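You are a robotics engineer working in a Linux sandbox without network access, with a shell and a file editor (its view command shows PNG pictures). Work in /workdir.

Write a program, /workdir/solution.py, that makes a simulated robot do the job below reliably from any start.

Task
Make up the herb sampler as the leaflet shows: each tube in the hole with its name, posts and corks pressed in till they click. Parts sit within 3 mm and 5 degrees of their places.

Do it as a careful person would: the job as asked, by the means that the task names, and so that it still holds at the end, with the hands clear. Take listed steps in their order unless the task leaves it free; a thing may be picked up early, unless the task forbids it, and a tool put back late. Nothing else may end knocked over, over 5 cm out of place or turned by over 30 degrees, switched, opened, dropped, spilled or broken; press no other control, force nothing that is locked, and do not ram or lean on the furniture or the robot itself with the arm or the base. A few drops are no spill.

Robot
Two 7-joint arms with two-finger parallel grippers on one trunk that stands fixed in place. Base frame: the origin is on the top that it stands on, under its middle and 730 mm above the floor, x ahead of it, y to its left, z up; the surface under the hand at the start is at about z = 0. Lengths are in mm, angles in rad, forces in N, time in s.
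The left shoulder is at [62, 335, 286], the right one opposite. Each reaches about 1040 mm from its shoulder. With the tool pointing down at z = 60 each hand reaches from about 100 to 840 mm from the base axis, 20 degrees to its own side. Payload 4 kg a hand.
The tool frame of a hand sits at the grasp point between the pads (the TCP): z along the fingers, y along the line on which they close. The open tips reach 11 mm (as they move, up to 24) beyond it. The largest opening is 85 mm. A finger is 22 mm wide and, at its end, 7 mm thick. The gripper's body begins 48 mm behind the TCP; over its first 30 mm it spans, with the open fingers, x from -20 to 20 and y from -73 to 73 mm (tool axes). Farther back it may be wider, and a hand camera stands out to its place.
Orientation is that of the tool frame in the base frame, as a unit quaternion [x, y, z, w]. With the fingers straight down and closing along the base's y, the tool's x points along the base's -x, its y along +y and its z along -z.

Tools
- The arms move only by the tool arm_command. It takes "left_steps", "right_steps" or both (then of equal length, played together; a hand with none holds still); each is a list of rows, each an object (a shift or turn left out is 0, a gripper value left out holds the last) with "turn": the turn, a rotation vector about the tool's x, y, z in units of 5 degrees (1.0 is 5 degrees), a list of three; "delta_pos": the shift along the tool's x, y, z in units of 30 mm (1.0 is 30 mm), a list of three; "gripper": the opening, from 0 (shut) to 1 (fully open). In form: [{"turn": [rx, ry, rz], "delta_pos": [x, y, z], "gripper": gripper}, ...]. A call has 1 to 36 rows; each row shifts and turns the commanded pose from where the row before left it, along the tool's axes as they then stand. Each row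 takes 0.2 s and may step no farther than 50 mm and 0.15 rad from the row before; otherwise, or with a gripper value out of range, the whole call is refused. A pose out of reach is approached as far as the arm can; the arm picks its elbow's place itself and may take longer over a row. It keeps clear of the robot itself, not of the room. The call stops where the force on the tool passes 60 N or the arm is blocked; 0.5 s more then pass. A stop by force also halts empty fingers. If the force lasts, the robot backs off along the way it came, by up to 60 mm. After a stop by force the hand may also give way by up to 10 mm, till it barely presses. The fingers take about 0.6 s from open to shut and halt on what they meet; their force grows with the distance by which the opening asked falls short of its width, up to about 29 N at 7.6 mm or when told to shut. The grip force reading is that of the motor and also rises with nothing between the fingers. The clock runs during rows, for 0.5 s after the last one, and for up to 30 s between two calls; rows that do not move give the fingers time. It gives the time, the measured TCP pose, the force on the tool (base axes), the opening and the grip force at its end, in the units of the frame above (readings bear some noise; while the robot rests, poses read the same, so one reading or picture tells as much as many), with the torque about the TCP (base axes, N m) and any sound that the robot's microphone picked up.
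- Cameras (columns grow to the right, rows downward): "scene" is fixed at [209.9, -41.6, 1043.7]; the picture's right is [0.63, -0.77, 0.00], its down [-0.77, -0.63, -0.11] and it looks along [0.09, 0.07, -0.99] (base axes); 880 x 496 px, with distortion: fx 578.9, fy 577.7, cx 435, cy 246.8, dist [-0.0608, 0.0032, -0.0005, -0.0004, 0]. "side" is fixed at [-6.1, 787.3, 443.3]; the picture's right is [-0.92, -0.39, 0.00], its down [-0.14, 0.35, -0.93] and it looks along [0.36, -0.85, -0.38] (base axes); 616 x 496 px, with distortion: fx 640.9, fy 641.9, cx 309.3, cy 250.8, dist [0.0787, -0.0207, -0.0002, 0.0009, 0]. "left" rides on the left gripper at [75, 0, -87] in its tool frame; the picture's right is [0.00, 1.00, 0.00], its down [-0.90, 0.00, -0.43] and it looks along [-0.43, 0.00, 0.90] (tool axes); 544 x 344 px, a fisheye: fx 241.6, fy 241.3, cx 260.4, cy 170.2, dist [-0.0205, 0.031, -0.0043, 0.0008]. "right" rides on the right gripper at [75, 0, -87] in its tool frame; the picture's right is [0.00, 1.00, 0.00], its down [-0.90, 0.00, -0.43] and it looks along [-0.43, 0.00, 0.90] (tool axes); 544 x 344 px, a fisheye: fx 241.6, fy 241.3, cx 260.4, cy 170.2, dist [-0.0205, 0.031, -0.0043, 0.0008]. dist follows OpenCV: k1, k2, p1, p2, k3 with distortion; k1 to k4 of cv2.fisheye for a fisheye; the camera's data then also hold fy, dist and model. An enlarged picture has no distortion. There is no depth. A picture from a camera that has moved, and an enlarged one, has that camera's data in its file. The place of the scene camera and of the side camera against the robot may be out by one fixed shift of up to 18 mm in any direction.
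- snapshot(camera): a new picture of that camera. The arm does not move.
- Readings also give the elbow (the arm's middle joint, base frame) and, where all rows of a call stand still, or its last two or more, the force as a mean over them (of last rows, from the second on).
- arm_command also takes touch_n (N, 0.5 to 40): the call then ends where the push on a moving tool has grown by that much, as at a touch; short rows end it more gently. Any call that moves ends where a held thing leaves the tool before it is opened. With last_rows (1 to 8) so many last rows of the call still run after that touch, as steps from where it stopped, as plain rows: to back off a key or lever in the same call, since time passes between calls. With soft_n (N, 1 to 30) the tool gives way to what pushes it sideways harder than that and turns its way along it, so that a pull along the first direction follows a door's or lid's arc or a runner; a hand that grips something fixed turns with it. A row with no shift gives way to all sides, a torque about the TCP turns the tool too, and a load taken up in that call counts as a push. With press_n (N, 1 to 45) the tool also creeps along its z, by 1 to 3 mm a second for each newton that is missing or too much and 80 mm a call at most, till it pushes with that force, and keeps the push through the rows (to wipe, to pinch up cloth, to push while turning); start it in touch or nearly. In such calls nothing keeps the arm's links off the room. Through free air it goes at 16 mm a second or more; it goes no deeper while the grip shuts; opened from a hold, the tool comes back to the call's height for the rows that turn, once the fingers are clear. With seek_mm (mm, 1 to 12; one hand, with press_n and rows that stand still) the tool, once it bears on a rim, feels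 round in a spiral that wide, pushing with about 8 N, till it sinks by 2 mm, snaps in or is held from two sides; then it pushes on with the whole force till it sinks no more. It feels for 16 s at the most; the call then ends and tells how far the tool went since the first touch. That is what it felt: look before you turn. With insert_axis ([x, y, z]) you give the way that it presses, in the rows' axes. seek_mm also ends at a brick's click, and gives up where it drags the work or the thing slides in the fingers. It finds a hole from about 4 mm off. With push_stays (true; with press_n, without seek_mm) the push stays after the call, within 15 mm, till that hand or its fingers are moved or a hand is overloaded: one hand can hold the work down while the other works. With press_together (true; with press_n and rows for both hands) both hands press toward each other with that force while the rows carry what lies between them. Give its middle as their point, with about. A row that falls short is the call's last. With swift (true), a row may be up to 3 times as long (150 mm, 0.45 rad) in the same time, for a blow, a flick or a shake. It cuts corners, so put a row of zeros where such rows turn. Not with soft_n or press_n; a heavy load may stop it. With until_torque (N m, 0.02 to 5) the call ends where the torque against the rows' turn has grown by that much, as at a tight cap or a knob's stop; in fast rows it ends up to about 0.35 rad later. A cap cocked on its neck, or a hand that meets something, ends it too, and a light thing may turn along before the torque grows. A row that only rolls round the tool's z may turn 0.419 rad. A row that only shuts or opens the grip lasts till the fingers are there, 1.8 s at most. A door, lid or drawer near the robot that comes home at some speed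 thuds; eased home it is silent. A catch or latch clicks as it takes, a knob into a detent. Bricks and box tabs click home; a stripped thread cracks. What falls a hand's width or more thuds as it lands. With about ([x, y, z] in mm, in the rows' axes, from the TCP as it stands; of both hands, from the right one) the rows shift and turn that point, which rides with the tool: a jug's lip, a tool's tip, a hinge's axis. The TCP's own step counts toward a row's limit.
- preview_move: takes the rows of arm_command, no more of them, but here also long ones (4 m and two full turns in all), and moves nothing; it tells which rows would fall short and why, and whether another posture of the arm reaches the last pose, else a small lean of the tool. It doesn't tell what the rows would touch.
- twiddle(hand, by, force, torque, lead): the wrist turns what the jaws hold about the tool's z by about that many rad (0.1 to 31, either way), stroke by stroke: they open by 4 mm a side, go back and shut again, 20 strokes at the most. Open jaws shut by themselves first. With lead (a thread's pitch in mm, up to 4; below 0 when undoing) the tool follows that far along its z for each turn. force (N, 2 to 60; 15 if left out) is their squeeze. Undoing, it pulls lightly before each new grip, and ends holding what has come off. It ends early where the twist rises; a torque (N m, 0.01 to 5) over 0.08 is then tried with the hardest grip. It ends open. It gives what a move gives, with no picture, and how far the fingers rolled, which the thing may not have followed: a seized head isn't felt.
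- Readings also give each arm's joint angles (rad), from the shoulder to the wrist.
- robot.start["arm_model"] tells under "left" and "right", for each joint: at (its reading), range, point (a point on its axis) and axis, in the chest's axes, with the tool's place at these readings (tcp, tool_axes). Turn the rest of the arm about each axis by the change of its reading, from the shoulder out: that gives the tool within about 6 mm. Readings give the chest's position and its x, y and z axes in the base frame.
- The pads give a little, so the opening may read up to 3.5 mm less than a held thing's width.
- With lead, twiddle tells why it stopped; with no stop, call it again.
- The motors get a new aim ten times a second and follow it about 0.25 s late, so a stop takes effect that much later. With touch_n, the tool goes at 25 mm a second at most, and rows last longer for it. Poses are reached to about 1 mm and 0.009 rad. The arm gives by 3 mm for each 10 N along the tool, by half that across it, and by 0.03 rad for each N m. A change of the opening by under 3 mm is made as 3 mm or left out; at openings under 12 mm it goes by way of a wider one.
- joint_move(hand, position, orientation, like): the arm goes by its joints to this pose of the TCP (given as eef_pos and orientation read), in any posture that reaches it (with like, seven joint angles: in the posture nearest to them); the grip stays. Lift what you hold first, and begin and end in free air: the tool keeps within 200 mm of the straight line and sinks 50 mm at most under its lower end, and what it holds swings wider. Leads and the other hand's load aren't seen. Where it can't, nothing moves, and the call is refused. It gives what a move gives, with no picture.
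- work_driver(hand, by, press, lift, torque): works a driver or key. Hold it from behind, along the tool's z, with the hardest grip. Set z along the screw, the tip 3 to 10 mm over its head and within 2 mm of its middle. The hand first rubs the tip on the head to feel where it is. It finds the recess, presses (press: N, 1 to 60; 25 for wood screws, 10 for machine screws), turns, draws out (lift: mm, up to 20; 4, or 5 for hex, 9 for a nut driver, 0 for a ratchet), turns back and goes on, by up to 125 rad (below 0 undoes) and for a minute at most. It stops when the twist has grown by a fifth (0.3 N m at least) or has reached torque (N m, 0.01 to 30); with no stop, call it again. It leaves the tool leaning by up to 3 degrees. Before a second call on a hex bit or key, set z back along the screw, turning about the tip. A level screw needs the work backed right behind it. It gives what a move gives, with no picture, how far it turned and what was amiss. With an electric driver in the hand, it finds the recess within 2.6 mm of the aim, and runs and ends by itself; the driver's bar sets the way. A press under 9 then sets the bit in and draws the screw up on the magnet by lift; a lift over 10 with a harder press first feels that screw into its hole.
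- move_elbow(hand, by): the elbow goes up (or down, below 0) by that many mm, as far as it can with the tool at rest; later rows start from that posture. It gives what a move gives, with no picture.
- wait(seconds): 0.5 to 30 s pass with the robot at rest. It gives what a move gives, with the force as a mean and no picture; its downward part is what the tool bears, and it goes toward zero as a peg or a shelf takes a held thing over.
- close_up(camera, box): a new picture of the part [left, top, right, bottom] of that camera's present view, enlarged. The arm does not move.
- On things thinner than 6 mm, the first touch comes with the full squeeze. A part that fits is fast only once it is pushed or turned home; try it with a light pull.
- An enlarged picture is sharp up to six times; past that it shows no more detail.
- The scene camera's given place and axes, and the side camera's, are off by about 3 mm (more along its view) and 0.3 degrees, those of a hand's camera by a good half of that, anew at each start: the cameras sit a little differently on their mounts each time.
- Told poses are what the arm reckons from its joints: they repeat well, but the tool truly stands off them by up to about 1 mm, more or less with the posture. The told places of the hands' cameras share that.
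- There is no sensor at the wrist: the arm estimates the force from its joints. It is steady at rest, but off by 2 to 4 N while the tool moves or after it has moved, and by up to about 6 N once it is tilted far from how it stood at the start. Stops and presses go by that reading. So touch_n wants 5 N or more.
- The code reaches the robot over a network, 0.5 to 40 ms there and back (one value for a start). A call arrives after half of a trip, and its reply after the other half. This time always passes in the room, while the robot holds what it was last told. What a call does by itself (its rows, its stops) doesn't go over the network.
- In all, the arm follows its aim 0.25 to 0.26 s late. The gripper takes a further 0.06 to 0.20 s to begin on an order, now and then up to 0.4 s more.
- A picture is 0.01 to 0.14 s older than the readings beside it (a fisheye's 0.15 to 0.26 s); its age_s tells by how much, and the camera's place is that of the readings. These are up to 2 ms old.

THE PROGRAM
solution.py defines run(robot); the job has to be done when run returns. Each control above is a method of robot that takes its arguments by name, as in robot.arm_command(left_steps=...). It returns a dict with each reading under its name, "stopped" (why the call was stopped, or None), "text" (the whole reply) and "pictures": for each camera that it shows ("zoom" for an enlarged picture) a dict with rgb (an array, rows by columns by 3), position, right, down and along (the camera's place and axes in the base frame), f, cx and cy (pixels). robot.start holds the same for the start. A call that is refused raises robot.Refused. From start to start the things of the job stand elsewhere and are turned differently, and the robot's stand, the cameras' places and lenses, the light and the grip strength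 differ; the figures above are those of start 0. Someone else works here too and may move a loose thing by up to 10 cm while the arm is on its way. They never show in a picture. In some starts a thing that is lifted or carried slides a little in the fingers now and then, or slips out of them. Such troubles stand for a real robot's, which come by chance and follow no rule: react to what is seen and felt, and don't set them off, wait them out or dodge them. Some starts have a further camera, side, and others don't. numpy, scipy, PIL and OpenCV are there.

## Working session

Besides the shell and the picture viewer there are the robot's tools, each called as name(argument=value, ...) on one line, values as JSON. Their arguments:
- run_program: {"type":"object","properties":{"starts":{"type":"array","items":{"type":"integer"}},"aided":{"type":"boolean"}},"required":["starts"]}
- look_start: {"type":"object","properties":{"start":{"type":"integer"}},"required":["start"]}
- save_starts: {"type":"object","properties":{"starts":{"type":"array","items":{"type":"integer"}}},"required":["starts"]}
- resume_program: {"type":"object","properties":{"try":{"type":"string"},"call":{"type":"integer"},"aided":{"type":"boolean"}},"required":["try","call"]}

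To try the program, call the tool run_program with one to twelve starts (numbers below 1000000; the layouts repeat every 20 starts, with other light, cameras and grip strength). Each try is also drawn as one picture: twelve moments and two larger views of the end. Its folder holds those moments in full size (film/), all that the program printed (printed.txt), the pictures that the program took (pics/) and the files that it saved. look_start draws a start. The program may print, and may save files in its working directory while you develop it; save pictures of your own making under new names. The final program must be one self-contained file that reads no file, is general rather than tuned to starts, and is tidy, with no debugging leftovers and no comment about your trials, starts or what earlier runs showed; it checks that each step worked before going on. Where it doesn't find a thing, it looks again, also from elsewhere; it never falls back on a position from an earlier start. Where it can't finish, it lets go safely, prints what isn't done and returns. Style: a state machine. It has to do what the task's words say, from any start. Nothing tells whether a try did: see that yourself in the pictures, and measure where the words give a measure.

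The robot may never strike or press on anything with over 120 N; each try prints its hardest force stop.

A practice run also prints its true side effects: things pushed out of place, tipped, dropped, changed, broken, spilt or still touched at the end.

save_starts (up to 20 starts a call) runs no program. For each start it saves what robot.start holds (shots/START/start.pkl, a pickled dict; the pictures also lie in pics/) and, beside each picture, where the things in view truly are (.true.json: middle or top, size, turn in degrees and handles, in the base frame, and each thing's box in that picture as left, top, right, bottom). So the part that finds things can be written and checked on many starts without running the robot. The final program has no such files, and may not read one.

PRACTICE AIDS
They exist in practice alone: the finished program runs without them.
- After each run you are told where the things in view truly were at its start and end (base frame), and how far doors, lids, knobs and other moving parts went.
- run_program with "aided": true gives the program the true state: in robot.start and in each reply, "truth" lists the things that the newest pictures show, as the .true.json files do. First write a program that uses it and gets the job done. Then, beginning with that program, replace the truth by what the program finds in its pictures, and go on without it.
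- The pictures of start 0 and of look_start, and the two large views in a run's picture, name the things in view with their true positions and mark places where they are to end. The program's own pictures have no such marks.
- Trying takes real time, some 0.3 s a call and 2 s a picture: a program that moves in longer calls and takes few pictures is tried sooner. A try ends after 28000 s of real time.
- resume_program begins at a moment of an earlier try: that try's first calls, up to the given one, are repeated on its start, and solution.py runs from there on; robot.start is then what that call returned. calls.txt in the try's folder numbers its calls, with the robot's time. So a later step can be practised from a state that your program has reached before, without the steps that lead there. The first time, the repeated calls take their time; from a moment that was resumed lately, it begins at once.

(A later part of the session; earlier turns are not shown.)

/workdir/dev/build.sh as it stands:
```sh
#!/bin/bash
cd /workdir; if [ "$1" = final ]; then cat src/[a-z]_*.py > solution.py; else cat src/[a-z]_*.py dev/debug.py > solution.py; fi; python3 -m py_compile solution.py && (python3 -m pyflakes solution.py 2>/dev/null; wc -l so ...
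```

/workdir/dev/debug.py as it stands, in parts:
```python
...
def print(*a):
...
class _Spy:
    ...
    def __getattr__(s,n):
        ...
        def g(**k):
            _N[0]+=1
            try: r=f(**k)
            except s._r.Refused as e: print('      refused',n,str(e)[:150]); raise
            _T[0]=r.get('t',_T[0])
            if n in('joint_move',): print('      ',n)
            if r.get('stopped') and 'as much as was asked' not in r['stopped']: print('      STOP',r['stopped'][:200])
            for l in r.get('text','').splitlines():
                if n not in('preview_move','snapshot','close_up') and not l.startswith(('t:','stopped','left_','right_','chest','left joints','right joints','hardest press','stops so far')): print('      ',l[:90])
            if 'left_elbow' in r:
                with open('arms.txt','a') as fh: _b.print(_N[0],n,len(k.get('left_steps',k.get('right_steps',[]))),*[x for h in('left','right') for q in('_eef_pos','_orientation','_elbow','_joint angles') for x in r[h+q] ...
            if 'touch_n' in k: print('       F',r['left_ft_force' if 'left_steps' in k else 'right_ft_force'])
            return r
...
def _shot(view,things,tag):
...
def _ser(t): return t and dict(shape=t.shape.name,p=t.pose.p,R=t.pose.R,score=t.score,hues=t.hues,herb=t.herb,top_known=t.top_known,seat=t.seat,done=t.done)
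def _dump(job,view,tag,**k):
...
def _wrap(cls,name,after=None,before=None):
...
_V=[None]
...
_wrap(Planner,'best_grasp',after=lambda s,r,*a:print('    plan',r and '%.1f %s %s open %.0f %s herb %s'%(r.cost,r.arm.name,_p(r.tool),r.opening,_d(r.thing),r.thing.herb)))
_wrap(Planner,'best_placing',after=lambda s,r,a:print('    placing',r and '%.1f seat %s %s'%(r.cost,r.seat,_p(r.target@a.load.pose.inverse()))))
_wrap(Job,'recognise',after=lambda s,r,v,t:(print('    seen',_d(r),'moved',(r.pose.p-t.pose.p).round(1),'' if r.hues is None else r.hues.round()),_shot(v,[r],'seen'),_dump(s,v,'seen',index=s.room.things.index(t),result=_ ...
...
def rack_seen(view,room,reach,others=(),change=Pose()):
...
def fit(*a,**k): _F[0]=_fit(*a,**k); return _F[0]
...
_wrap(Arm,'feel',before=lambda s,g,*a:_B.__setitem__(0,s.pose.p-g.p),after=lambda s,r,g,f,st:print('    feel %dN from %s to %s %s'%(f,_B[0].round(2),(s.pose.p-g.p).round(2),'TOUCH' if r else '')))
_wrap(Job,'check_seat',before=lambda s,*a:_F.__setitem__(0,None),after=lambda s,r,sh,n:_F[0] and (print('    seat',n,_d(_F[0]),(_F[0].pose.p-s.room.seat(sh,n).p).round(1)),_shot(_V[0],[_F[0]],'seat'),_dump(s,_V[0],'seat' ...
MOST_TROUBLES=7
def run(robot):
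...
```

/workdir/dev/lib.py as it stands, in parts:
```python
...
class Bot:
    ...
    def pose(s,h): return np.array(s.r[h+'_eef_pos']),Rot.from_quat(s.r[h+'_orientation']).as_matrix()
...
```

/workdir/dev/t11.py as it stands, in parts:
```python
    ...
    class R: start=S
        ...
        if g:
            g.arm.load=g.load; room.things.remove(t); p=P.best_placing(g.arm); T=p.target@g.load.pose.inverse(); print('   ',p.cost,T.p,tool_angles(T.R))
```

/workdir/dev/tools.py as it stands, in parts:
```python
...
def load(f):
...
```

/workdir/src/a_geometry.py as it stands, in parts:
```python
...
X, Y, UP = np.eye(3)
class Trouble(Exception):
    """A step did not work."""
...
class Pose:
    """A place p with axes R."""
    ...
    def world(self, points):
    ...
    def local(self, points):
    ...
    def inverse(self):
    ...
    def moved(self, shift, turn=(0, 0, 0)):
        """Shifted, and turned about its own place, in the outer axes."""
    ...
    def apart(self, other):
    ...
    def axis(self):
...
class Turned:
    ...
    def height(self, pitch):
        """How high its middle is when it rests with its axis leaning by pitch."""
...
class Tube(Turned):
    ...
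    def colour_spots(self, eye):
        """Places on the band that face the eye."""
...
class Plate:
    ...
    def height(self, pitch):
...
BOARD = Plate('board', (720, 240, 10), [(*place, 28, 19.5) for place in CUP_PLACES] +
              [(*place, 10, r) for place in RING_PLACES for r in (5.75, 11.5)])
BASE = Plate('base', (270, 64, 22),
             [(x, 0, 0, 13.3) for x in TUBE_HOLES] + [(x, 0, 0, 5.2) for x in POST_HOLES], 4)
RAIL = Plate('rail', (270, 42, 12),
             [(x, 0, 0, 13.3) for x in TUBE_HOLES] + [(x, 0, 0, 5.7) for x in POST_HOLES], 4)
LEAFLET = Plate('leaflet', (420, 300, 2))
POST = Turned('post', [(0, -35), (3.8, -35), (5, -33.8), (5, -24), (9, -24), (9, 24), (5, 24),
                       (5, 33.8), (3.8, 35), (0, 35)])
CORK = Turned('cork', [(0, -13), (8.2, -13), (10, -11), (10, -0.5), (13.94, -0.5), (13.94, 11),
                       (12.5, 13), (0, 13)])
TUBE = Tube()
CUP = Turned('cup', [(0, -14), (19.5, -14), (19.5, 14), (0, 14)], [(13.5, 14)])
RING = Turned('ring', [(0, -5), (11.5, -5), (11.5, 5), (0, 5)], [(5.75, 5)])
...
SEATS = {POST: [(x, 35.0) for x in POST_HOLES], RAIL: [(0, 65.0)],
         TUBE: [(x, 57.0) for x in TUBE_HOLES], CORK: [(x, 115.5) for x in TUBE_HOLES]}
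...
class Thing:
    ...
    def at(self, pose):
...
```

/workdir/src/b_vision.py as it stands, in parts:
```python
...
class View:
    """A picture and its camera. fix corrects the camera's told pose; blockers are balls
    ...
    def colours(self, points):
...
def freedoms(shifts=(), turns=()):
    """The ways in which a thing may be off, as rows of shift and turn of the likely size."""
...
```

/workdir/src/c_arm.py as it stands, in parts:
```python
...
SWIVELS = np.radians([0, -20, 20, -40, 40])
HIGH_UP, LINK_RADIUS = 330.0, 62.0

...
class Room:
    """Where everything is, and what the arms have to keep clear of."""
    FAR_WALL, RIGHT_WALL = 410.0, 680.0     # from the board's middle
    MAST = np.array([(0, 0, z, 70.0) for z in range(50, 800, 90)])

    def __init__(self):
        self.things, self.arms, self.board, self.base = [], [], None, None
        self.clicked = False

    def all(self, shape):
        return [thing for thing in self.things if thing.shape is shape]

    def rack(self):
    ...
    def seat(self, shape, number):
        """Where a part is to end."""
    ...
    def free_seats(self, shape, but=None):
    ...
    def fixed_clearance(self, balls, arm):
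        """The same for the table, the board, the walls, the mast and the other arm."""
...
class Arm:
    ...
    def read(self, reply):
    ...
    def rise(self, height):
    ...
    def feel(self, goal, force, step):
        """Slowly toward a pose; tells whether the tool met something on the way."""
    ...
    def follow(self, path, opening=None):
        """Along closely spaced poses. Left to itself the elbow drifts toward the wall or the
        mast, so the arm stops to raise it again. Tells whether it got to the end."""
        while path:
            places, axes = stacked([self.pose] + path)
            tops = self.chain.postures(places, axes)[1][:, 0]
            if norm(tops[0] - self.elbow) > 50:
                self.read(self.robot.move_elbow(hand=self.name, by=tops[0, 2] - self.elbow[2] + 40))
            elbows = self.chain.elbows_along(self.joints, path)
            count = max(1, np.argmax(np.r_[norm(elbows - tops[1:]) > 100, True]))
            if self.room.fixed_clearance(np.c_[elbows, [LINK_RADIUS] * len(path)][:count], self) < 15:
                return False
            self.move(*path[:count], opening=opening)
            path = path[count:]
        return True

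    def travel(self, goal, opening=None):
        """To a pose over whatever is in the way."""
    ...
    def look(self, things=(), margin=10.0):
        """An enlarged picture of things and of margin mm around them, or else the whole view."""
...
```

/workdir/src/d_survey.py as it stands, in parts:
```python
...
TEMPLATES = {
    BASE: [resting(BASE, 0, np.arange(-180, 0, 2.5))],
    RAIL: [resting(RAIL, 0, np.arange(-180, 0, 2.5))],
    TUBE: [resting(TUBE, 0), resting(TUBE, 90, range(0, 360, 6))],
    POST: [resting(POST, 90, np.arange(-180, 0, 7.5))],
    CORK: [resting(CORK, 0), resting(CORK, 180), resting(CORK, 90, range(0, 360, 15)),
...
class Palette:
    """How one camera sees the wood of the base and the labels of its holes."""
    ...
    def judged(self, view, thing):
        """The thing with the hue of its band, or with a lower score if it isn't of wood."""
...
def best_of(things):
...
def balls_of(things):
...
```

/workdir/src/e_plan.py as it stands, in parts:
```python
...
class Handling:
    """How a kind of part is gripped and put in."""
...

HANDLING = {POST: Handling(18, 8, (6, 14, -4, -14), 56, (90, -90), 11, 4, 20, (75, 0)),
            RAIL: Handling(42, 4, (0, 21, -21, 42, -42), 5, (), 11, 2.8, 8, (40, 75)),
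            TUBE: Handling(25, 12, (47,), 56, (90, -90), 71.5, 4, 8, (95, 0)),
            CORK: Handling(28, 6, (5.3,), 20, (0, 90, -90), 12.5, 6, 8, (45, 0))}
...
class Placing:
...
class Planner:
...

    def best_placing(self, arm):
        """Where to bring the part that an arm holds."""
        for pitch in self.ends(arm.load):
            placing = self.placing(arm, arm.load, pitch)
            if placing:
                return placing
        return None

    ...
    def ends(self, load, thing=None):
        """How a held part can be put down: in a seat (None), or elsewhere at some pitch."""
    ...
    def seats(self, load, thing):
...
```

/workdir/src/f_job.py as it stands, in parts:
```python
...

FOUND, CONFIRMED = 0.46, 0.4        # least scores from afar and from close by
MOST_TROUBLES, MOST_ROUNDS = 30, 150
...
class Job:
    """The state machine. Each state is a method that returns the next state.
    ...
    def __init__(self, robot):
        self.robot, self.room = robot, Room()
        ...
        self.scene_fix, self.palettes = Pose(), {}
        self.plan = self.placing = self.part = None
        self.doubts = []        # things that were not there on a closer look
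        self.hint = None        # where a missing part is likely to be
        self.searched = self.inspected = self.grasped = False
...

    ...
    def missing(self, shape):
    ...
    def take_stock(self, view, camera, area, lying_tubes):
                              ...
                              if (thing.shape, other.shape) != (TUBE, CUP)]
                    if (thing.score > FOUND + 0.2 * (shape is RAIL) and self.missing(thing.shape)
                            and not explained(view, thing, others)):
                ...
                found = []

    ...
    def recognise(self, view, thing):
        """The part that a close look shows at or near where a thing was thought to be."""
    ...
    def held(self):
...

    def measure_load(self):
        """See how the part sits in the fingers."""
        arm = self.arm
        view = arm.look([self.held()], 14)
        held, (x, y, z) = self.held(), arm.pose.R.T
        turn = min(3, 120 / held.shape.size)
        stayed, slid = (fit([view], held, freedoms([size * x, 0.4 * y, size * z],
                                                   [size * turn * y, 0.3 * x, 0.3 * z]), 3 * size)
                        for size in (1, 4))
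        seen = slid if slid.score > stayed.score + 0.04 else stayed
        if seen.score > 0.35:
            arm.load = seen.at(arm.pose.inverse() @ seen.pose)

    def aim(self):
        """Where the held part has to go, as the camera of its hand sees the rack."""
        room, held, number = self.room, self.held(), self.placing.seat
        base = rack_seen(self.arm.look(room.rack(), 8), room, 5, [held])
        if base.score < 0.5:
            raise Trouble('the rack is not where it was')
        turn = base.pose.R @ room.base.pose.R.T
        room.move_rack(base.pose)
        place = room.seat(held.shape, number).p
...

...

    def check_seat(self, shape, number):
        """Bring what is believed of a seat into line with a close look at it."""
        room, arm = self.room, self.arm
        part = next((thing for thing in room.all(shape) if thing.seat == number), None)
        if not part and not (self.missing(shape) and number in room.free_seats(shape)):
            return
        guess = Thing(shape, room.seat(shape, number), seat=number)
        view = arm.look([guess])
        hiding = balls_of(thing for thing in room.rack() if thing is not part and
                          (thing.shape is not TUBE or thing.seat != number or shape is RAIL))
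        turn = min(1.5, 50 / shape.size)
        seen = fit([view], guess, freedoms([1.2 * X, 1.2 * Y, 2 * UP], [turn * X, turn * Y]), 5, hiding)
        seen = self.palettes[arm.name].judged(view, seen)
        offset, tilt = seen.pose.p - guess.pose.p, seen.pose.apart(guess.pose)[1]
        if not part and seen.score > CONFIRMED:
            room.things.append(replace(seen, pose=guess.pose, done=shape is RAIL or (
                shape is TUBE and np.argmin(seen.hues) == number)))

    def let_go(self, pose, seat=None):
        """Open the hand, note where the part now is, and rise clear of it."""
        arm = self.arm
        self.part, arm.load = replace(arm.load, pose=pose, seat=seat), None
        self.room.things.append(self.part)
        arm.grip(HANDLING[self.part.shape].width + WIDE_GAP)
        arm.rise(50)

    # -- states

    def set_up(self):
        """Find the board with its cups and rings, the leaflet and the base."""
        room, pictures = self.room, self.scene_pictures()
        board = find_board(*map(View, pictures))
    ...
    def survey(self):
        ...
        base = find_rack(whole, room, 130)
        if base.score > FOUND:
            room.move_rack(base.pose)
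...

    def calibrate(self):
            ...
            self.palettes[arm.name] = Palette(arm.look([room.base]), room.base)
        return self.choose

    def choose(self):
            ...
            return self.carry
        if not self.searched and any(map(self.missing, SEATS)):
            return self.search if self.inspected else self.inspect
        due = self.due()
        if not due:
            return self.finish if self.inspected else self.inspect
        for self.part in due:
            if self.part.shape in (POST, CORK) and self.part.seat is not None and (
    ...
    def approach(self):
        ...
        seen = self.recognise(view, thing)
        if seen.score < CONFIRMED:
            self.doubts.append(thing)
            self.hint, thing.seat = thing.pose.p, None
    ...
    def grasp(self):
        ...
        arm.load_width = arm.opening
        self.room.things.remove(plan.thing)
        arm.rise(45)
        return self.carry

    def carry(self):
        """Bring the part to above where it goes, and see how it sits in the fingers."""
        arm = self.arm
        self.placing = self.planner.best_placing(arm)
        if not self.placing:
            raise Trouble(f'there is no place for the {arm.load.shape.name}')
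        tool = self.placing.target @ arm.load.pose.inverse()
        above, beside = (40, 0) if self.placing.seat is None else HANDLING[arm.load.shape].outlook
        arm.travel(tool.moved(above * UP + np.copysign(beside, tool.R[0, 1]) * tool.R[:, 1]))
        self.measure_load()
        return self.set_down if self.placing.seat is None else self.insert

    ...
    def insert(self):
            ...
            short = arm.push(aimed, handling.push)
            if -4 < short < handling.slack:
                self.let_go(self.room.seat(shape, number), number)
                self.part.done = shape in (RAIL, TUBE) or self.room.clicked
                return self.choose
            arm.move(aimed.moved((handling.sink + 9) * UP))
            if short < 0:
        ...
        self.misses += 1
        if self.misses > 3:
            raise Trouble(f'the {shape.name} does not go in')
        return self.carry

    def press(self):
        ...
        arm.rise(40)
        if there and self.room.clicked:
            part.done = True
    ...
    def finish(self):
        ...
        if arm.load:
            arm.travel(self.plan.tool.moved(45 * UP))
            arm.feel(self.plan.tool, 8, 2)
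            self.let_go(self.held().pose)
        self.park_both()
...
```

View /workdir/pics/a.png

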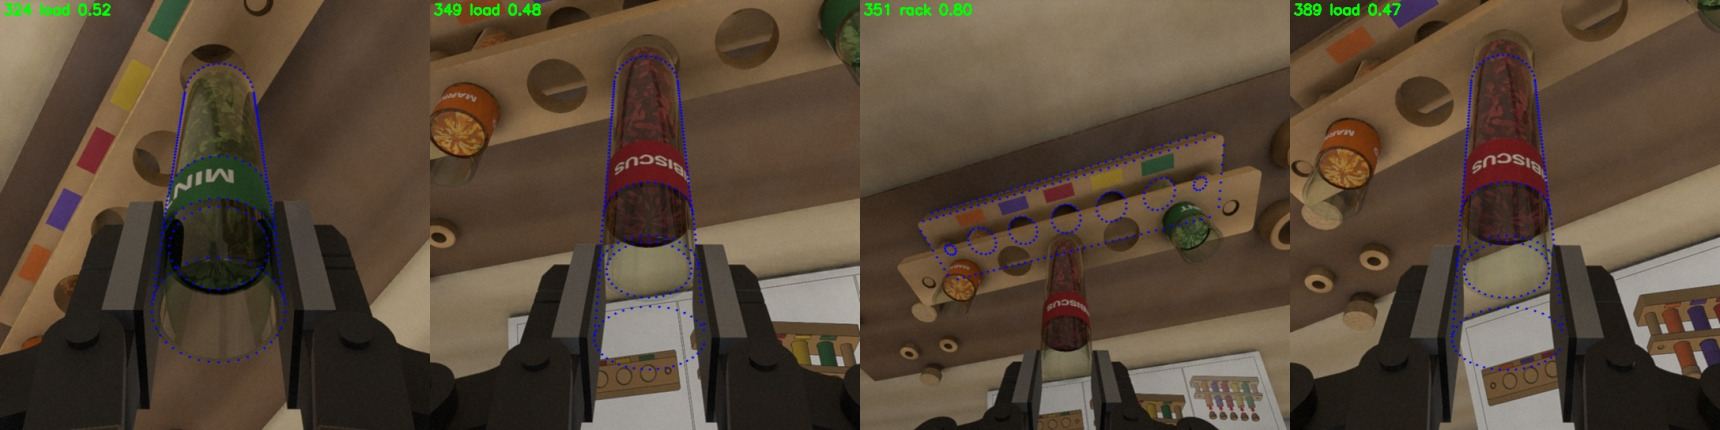

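```bash
cd /workdir; cat > dev/rp.py <<'E'
exec(open('/workdir/dev/dv.py').read())
SH={s.name:s for s in(BOARD,BASE,RAIL,LEAFLET,POST,CORK,TUBE,CUP,RING)}
def th(d): return d and Thing(SH[d['shape']],Pose(d['p'],d['R']),d['score'],d['hues'],d['herb'],d['top_known'],d['seat'],d['done'])
class D:
    def __init__(s,f):
        s.f=f.split('runs/')[-1]; s.d=d=pickle.load(open(f,'rb')); s.tool=Pose(*d['tool']); s._v=None
        s.room=Room(); s.room.things=[th(t) for t in d['things']]; s.room.board=th(d['board']); s.room.base=s.room.things[0]
        s.result=th(d.get('result')); s.pal={}
        for n,(w,l) in d['pal'].items(): p=Palette.__new__(Palette); p.wood,p.labels=w,l; s.pal[n]=p
    @property
    def view(s):
        if s._v is None:
            p=dict(s.d['picture']); p['rgb']=cv2.imdecode(p['rgb'],1); s._v=View(p,Pose(),s.d['blockers']); s._v.pose=Pose(*s.d['pose'])
        return s._v
def dumps(runs,tag):
    for f in sorted(glob.glob(f'/workdir/runs/{runs}/d*_{tag}.pkl')): yield D(f)
E
cat > dev/t14.py <<'E'
exec(open('/workdir/dev/rp.py').read())
for d in dumps('027_start10[56]','load'):
    if d.result.shape is not TUBE: continue
    b=th(d.d['before']); held=b.at(d.tool@b.pose); x,y,z=d.tool.R.T; out=[]
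    for s in(-20,-10,0,10,20,30):
        r=fit([d.view],held.at(held.pose.moved(-s*held.pose.axis)),freedoms([x,.4*y,2.5*z],[2*y,.3*x,.3*z]),6)
        c=d.view.colours(r.pose.world(TUBE.colour_spots(r.pose.local(d.view.pose.p))))
        out.append('%5.1f %.2f c%.2f'%(-(r.pose.p-held.pose.p)@held.pose.axis,r.score,np.median(c.max(1)-c.min(1))/100))
    print(d.f[9:17],b.herb,' | '.join(out))
E
python3 dev/t14.py
```

```text
105/d022 4 -19.6 0.39 c0.37 |  -3.9 0.51 c1.02 |   0.4 0.60 c1.03 |   0.5 0.61 c1.02 |  20.7 0.46 c0.67 |  31.2 0.41 c0.66
105/d025 0 -19.8 0.39 c0.17 |  -5.7 0.42 c0.26 |   0.1 0.52 c0.27 |   0.3 0.52 c0.27 |  19.7 0.42 c0.29 |  25.3 0.37 c0.28
105/d028 2 -21.0 0.38 c0.34 | -15.3 0.34 c0.35 |   1.4 0.48 c0.26 |   9.7 0.39 c0.31 |  21.5 0.62 c0.68 |  31.2 0.46 c0.48
105/d030 2 -18.2 0.37 c0.32 | -13.6 0.35 c0.32 |  -0.7 0.45 c0.26 |   7.5 0.38 c0.33 |  20.4 0.62 c0.67 |  30.8 0.45 c0.44
105/d032 2 -22.0 0.37 c0.36 |  -6.4 0.37 c0.28 |  -0.6 0.47 c0.26 |  13.4 0.39 c0.54 |  20.7 0.61 c0.71 |  30.2 0.44 c0.54
105/d043 3 -22.0 0.41 c0.07 |  -8.7 0.29 c0.25 |   1.3 0.52 c0.28 |  13.2 0.37 c0.13 |  21.6 0.42 c0.10 |  32.1 0.38 c0.11
105/d046 1 -21.6 0.41 c0.28 |  -5.2 0.33 c0.83 |   1.3 0.55 c0.99 |  11.2 0.40 c0.67 |  25.0 0.42 c0.62 |  33.5 0.38 c0.64
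106/d017 4 -20.5 0.41 c0.34 |  -5.8 0.45 c0.96 |   0.3 0.54 c0.97 |   0.4 0.55 c0.97 |  20.5 0.40 c0.71 |  26.5 0.42 c0.71
106/d020 0 -19.7 0.37 c0.15 |  -5.6 0.43 c0.28 |   0.6 0.51 c0.28 |   1.2 0.52 c0.28 |  25.2 0.45 c0.26 |  26.0 0.46 c0.26
106/d023 2 -22.5 0.45 c0.18 | -10.5 0.38 c0.22 |   0.4 0.55 c0.52 |  10.8 0.39 c0.41 |  21.0 0.48 c0.30 |  25.2 0.40 c0.28
106/d026 3 -22.8 0.38 c0.07 |  -9.9 0.27 c0.11 |   0.4 0.51 c0.39 |  13.0 0.34 c0.22 |  24.2 0.39 c0.16 |  30.9 0.34 c0.16
106/d028 3 -22.6 0.42 c0.07 |  -7.8 0.33 c0.35 |  -0.4 0.50 c0.38 |   9.0 0.37 c0.24 |  20.7 0.42 c0.16 |  30.4 0.37 c0.16
106/d031 1 -22.3 0.45 c0.23 |  -8.2 0.34 c0.57 |   0.8 0.55 c0.69 |  11.7 0.37 c0.57 |  23.2 0.39 c0.52 |  30.4 0.36 c0.52
```

```bash
cd /workdir; cat > dev/t15.py <<'E'
exec(open('/workdir/dev/rp.py').read())
from types import SimpleNamespace as NS
pos={};neg={}
for d in dumps('02[67]*','seen'):
    t=d.room.things[d.d['index']]; r=d.result
    key=(t.shape.name,round(np.degrees(np.arccos(np.clip(r.pose.axis[2],-1,1)))))
    pos.setdefault(key,[]).append(r.score)
    if t.shape is RAIL and 0: continue
    job=NS(room=d.room,palettes=d.pal,arm=NS(name=d.d['arm']))
    for sh in(CORK,POST,TUBE):
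        if sh is t.shape or (len(pos[key])>4): continue
        g=TEMPLATES[sh][0][0]; ground=r.pose.p[2]-t.shape.height(key[1]) if t.seat is None else 10
        g=g.at(g.pose.moved(np.r_[r.pose.p[:2],ground-10])); d.room.things=[o for o in d.room.things if o is not t]
        s=Job.recognise(job,d.view,g); neg.setdefault((sh.name,'on',t.shape.name),[]).append(s.score)
for k,v in sorted(pos.items()): print(k,len(v),np.percentile(v,[0,10,50,100]))
for k,v in sorted(neg.items()): print(k,len(v),np.percentile(v,[0,50,90,100]))
E
time python3 dev/t15.py
```

```text
('cork', 0) 21 [0.57 0.61 0.69 0.82]
('cork', 68) 1 [0.68 0.68 0.68 0.68]
('cork', 90) 5 [0.6  0.6  0.62 0.65]
('cork', 180) 2 [0.51 0.51 0.55 0.59]
('post', 90) 15 [0.61 0.61 0.68 0.78]
('post', 180) 4 [0.59 0.62 0.7  0.75]
('rail', 0) 4 [0.94 0.94 0.95 0.96]
('tube', 0) 20 [0.58 0.6  0.63 0.69]
('cork', 'on', 'post') 8 [0.07 0.27 0.35 0.38]
('cork', 'on', 'rail') 4 [0.32 0.4  0.4  0.4 ]
('cork', 'on', 'tube') 4 [0.05 0.24 0.31 0.32]
('post', 'on', 'cork') 11 [0.03 0.07 0.1  0.13]
('post', 'on', 'rail') 4 [0.22 0.25 0.28 0.28]
('post', 'on', 'tube') 4 [0.06 0.15 0.19 0.21]
('tube', 'on', 'cork') 11 [0.06 0.09 0.11 0.13]
('tube', 'on', 'post') 8 [0.07 0.13 0.27 0.27]
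('tube', 'on', 'rail') 4 [0.31 0.33 0.35 0.35]
real	1m5.364s
user	1m9.402s
sys	0m6.882s
```

```bash
cd /workdir; python3 - <<'E'
p='/workdir/src/c_arm.py'; s=open(p).read()
s=s.replace("HIGH_UP, LINK_RADIUS = 330.0, 62.0","HIGH_UP, LINK_RADIUS = 330.0, 80.0")
s=s.replace("(0, 0, z, 70.0)","(0, 0, z, 52.0)")
s=s.replace("""            if self.room.fixed_clearance(np.c_[elbows, [LINK_RADIUS] * len(path)][:count], self) < 15:
""","""            balls = np.c_[elbows[:count], [LINK_RADIUS - 8] * count]
            if self.room.fixed_clearance(balls, self) < 0:
""")
open(p,'w').write(s)

p='/workdir/src/e_plan.py'; s=open(p).read()
s=s.replace("(90, -90), 11, 4, 20, (75, 0))","(90, -90), 11, 4, 10, (75, 0))")
s=s.replace("TUBE: Handling(25, 12, (47,), 56, (90, -90),","TUBE: Handling(25, 12, (38, 47), 56, (0, 90, -90),")
s=s.replace("RAIL: Handling(42, 4, (0, 21, -21, 42, -42), 5,","RAIL: Handling(42, 4, (0, 21, -21, 42, -42), 20,")
s=s.replace('''    def best_placing(self, arm):
        """Where to bring the part that an arm holds."""
        for pitch in self.ends(arm.load):
            placing = self.placing(arm, arm.load, pitch)
            if placing:
''','''    def best_placing(self, arm, aside):
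        """Where to bring the part that an arm holds; aside rules out its seats."""
        for pitch in self.ends(arm.load):
            placing = not (aside and pitch is None) and self.placing(arm, arm.load, pitch)
            if placing:
''')
open(p,'w').write(s)

p='/workdir/src/f_job.py'; s=open(p).read()
s=s.replace("FOUND, CONFIRMED = 0.46, 0.4        # least scores from afar and from close by","""FOUND, CONFIRMED = 0.46, 0.43       # least scores of a part from afar and from close by
RACK_FOUND = 0.52""")
s=s.replace("base.score < 0.5:","base.score < RACK_FOUND:").replace("if base.score > FOUND:","if base.score > RACK_FOUND:")
a=s.index("    def measure_load(self):"); b=s.index("    def aim(self):")
s=s[:a]+'''    def measure_load(self):
        """See how the part sits in the fingers: it may have slid down or swung round."""
        arm = self.arm
        view = arm.look([self.held(), self.held().at(self.held().pose.moved(-20 * UP))], 12)
        held, (x, y, z) = self.held(), arm.pose.R.T
        turn = min(3, 120 / held.shape.size)

        def tried(pose, size):
            ways = freedoms([size * x, 0.4 * y, size * z], [size * turn * y, 0.3 * x, 0.3 * z])
            return fit([view], held.at(pose), ways, 3 * size)
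        stayed = tried(held.pose, 1)
        poses = [held.pose.moved(-slide * UP) for slide in (0, 7, 14, 21, 28)]
        if stayed.score < CONFIRMED:
            poses += [pose.moved(0, np.radians(k * turn) * y)
                      for pose in poses[:3] for k in (-12, -6, 6, 12)]
        slid = best_of(tried(pose, 2.5) for pose in poses)
        seen = tried(slid.pose, 1) if slid.score > stayed.score + 0.04 else stayed
        if seen.score > 0.35:
            arm.load = seen.at(arm.pose.inverse() @ seen.pose)

'''+s[b:]
a=s.index("    def check_seat(self"); b=s.index("    def let_go(self")
s=s[:a]+'''    def check_seat(self, shape, number):
        """Bring what is believed of a seat into line with a close look at it."""
        room, arm = self.room, self.arm
        part = next((thing for thing in room.all(shape) if thing.seat == number), None)
        if not (shape in (RAIL, TUBE) if part else
                self.missing(shape) and number in room.free_seats(shape)):
            return
        seated = Thing(shape, room.seat(shape, number), seat=number)
        view = arm.look([seated], 16)
        hiding = balls_of(thing for thing in room.rack() if thing is not part and
                          (thing.shape is not TUBE or thing.seat != number or shape is RAIL))
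        turn = min(1.5, 100 / shape.size)
        ways = freedoms([1.2 * X, 1.2 * Y, 2 * UP], [turn * X, turn * Y])
        home, *high = (fit([view], seated.at(seated.pose.moved(lift * UP)), ways, 5, hiding)
                       for lift in (0, 6, 12))
        seen = self.palettes[arm.name].judged(view, best_of(
            [replace(home, score=home.score + 0.03)] + high))
        if part:
            room.things.remove(part)
        if seen.score > CONFIRMED - 0.1 * bool(part):
            sits = seen.pose.p[2] - seated.pose.p[2] < 3
            herb = shape is TUBE and (part.herb if part else np.argmin(seen.hues))
            room.things.append(replace(seen, pose=seated.pose if sits else seen.pose, herb=herb,
                                       done=sits and (shape is RAIL or shape is TUBE and herb == number)))

'''+s[b:]
s=s.replace("""        if not self.searched and any(map(self.missing, SEATS)):
            return self.search if self.inspected else self.inspect
        due = self.due()
        if not due:
            return self.finish if self.inspected else self.inspect
""","""        due, missing = self.due(), any(map(self.missing, SEATS))
        new_stage = not due or self.part and self.part.shape is not due[0].shape
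        if not self.inspected and (new_stage or missing and not self.searched):
            return self.inspect
        if missing and not self.searched:
            return self.search
        if not due and missing and self.lenience < 0.1:
            self.lenience, self.doubts = self.lenience + 0.05, []
            return self.survey
        if not due:
            return self.finish
""")
s=s.replace("thing.score > FOUND + 0.2 * (shape is RAIL) and","thing.score > FOUND - self.lenience + 0.2 * (shape is RAIL) and")
s=s.replace("        if seen.score < CONFIRMED:\n            self.doubts","        if seen.score < CONFIRMED - self.lenience:\n            self.doubts")
s=s.replace("""        self.hint = None        #""","""        self.lenience = 0.0     # how much lower a score will do, once the search has failed
        self.hint = None        #""")
s=s.replace("self.plan = self.placing = self.part = None","self.plan = self.placing = self.part = self.origin = None")
s=s.replace("""        self.room.things.remove(plan.thing)
        arm.rise(45)
        return self.carry
""","""        self.room.things.remove(plan.thing)
        self.origin = self.held().pose
        arm.rise(45)
        if plan.thing.shape is POST and plan.thing.seat is not None and rack_seen(
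                arm.look(self.room.rack()), self.room, 5, [self.held()]).score < 0.3:
            arm.feel(tool, 8, 2)
            self.let_go(self.room.seat(POST, plan.thing.seat), plan.thing.seat, True)
            raise Trouble('the post is fast after all: the base came up with it')
        return self.carry
""")
s=s.replace("""        self.placing = self.planner.best_placing(arm)
        if not self.placing:
            raise Trouble(f'there is no place for the {arm.load.shape.name}')
        tool""","""        self.placing = (self.planner.best_placing(arm, self.misses > 3) or
                        Placing(0, self.origin, None))
        tool""")
s=s.replace("""        self.measure_load()
        return""","""        before = arm.load.pose
        self.measure_load()
        if max(before.apart(arm.load.pose)) > 6:
            return self.choose
        return""")
s=s.replace("""            if -4 < short < handling.slack:
                self.let_go(self.room.seat(shape, number), number)
                self.part.done = shape in (RAIL, TUBE) or self.room.clicked
                return self.choose
""","""            if self.room.clicked or -4 < short < handling.slack:
                self.let_go(self.room.seat(shape, number), number, shape in (RAIL, TUBE))
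                return self.choose
""")
s=s.replace("""        if self.misses > 3:
            raise Trouble(f'the {shape.name} does not go in')
        return self.carry
""","""        return self.choose
""")
s=s.replace("def let_go(self, pose, seat=None):","def let_go(self, pose, seat=None, done=False):")
s=s.replace("replace(arm.load, pose=pose, seat=seat), None","replace(arm.load, pose=pose, seat=seat, done=done), None")
s=s.replace("""        arm.rise(50)
""","""        arm.rise(50)
        self.part.done |= seat is not None and self.heard_click()

    def heard_click(self):
        clicked, self.room.clicked = self.room.clicked, False
        return clicked
""")
s=s.replace("if there and self.room.clicked:","if there and self.heard_click():")
s=s.replace("""            arm.travel(self.plan.tool.moved(45 * UP))
            arm.feel(self.plan.tool, 8, 2)
""","""            if self.troubles <= MOST_TROUBLES:
                arm.travel((self.origin @ arm.load.pose.inverse()).moved(45 * UP))
            arm.feel(arm.pose.moved(-arm.pose.p[2] * UP), 8, 3)
""")
open(p,'w').write(s)

p='/workdir/dev/debug.py'; s=open(p).read()
s=s.replace("after=lambda s,r,a:print('    placing'","after=lambda s,r,a,*_:print('    placing'")
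s=s.replace("'hardest press','stops so far')","'hardest press','stops so far')) and not(n=='move_elbow' and 'out of reach' in l) and not l.startswith(('zzz',)")
a=s.index("_wrap(Job,'check_seat'"); b=s.index("MOST_TROUBLES")
s=s[:a]+"""def _seat(s,r,sh,n):
    if not _F[0]: return
    t=next((t for t in s.room.all(sh) if t.seat==n),None)
    print('    seat',n,sh.name,t and ('%.2f'%t.score,t.done,t.herb,(t.pose.p-s.room.seat(sh,n).p).round(1))); _shot(_V[0],[t or _F[0]],'seat'); _dump(s,_V[0],'seat',result=_ser(t),shape=sh.name,number=n)
_wrap(Job,'check_seat',before=lambda s,*a:_F.__setitem__(0,None),after=_seat)
"""+s[b:]
open(p,'w').write(s)
E
sed -i 's/P.best_placing(g.arm)/P.best_placing(g.arm,False)/' dev/t11.py; dev/build.sh; python3 dev/t11.py | head -2; grep -n "zzz" dev/debug.py | cut -c1-330
```

```text
1868 solution.py
330 -10 0 (np.float64(17.226635148033036), 'left', array([274.34,  91.8 ,  66.77]), (np.float64(-75.00000000000003), np.float64(45.0)))
    2.1644258929762357 [ 264.62 -300.67   35.77] (np.float64(-59.999999999999986), np.float64(-45.0))
27:                if n not in('preview_move','snapshot','close_up') and not l.startswith(('t:','stopped','left_','right_','chest','left joints','right joints','hardest press','stops so far')) and not(n=='move_elbow' and 'out of reach' in l) and not l.startswith(('zzz',)): print('      ',l[:90])
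```

run_program(starts=[108])

```text
start 108: the program ran to its end; ended at 840 s after 682 calls; force stops 0; side effects: none; picture: runs/028_start108/film.png
truly, at the start (base frame, mm): rack rail middle [340.0, 90.0, 16.0], turned -90.0 degrees; mint tube middle [280.0, 290.0, 68.0], turned -120.0 degrees; camomile tube middle [210.0, 410.0, 68.0], turned -105.0 degrees; hibiscus tube middle [280.0, 350.0, 68.0], turned -90.0 degrees; lavender tube middle [210.0, 350.0, 68.0], turned -75.0 degrees; marigold tube middle [210.0, 290.0, 68.0], turned -60.0 degrees; rack post middle [283.0, 30.0, 19.0], turned 153.0 degrees; rack post middle [259.0, -258.0, 19.0], turned -151.0 degrees; cork stopper middle [228.0, -133.0, 23.0], turned 85.0 degrees; cork stopper middle [376.0, -261.0, 23.0], turned -4.0 degrees; cork stopper middle [343.0, -138.0, 23.0], turned -162.0 degrees; cork stopper middle [461.0, -112.0, 13.0], turned 19.0 degrees; cork stopper middle [310.0, -218.0, 23.0], turned 157.0 degrees; herb sampler leaflet middle [565.0, 19.0, 133.0], turned -87.0 degrees; sampler board middle [280.0, 90.0, 19.0], turned -90.0 degrees; rack base middle [220.0, 90.0, 21.0], turned -90.0 degrees
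truly, at the end (base frame, mm): rack rail middle [220.0, 91.0, 86.0], turned -90.0 degrees; mint tube middle [220.0, 175.0, 78.0], turned -105.0 degrees; camomile tube middle [220.0, 132.0, 78.0], turned -120.0 degrees; hibiscus tube middle [220.0, 90.0, 78.0], turned 76.0 degrees; lavender tube middle [221.0, 49.0, 78.0], turned 61.0 degrees; marigold tube middle [220.0, 6.0, 78.0], turned -45.0 degrees; rack post middle [220.0, 208.0, 56.0], turned -129.0 degrees; rack post middle [221.0, -28.0, 56.0], turned -25.0 degrees; cork stopper middle [220.0, 6.0, 136.0], turned 161.0 degrees; cork stopper middle [220.0, 90.0, 136.0], turned 86.0 degrees; cork stopper middle [221.0, 49.0, 136.0], turned -178.0 degrees; cork stopper middle [220.0, 132.0, 136.0], turned -122.0 degrees; cork stopper middle [220.0, 175.0, 136.0], turned -7.0 degrees
553 approach: the left arm did not get to [ 408. -111.   69.]
```

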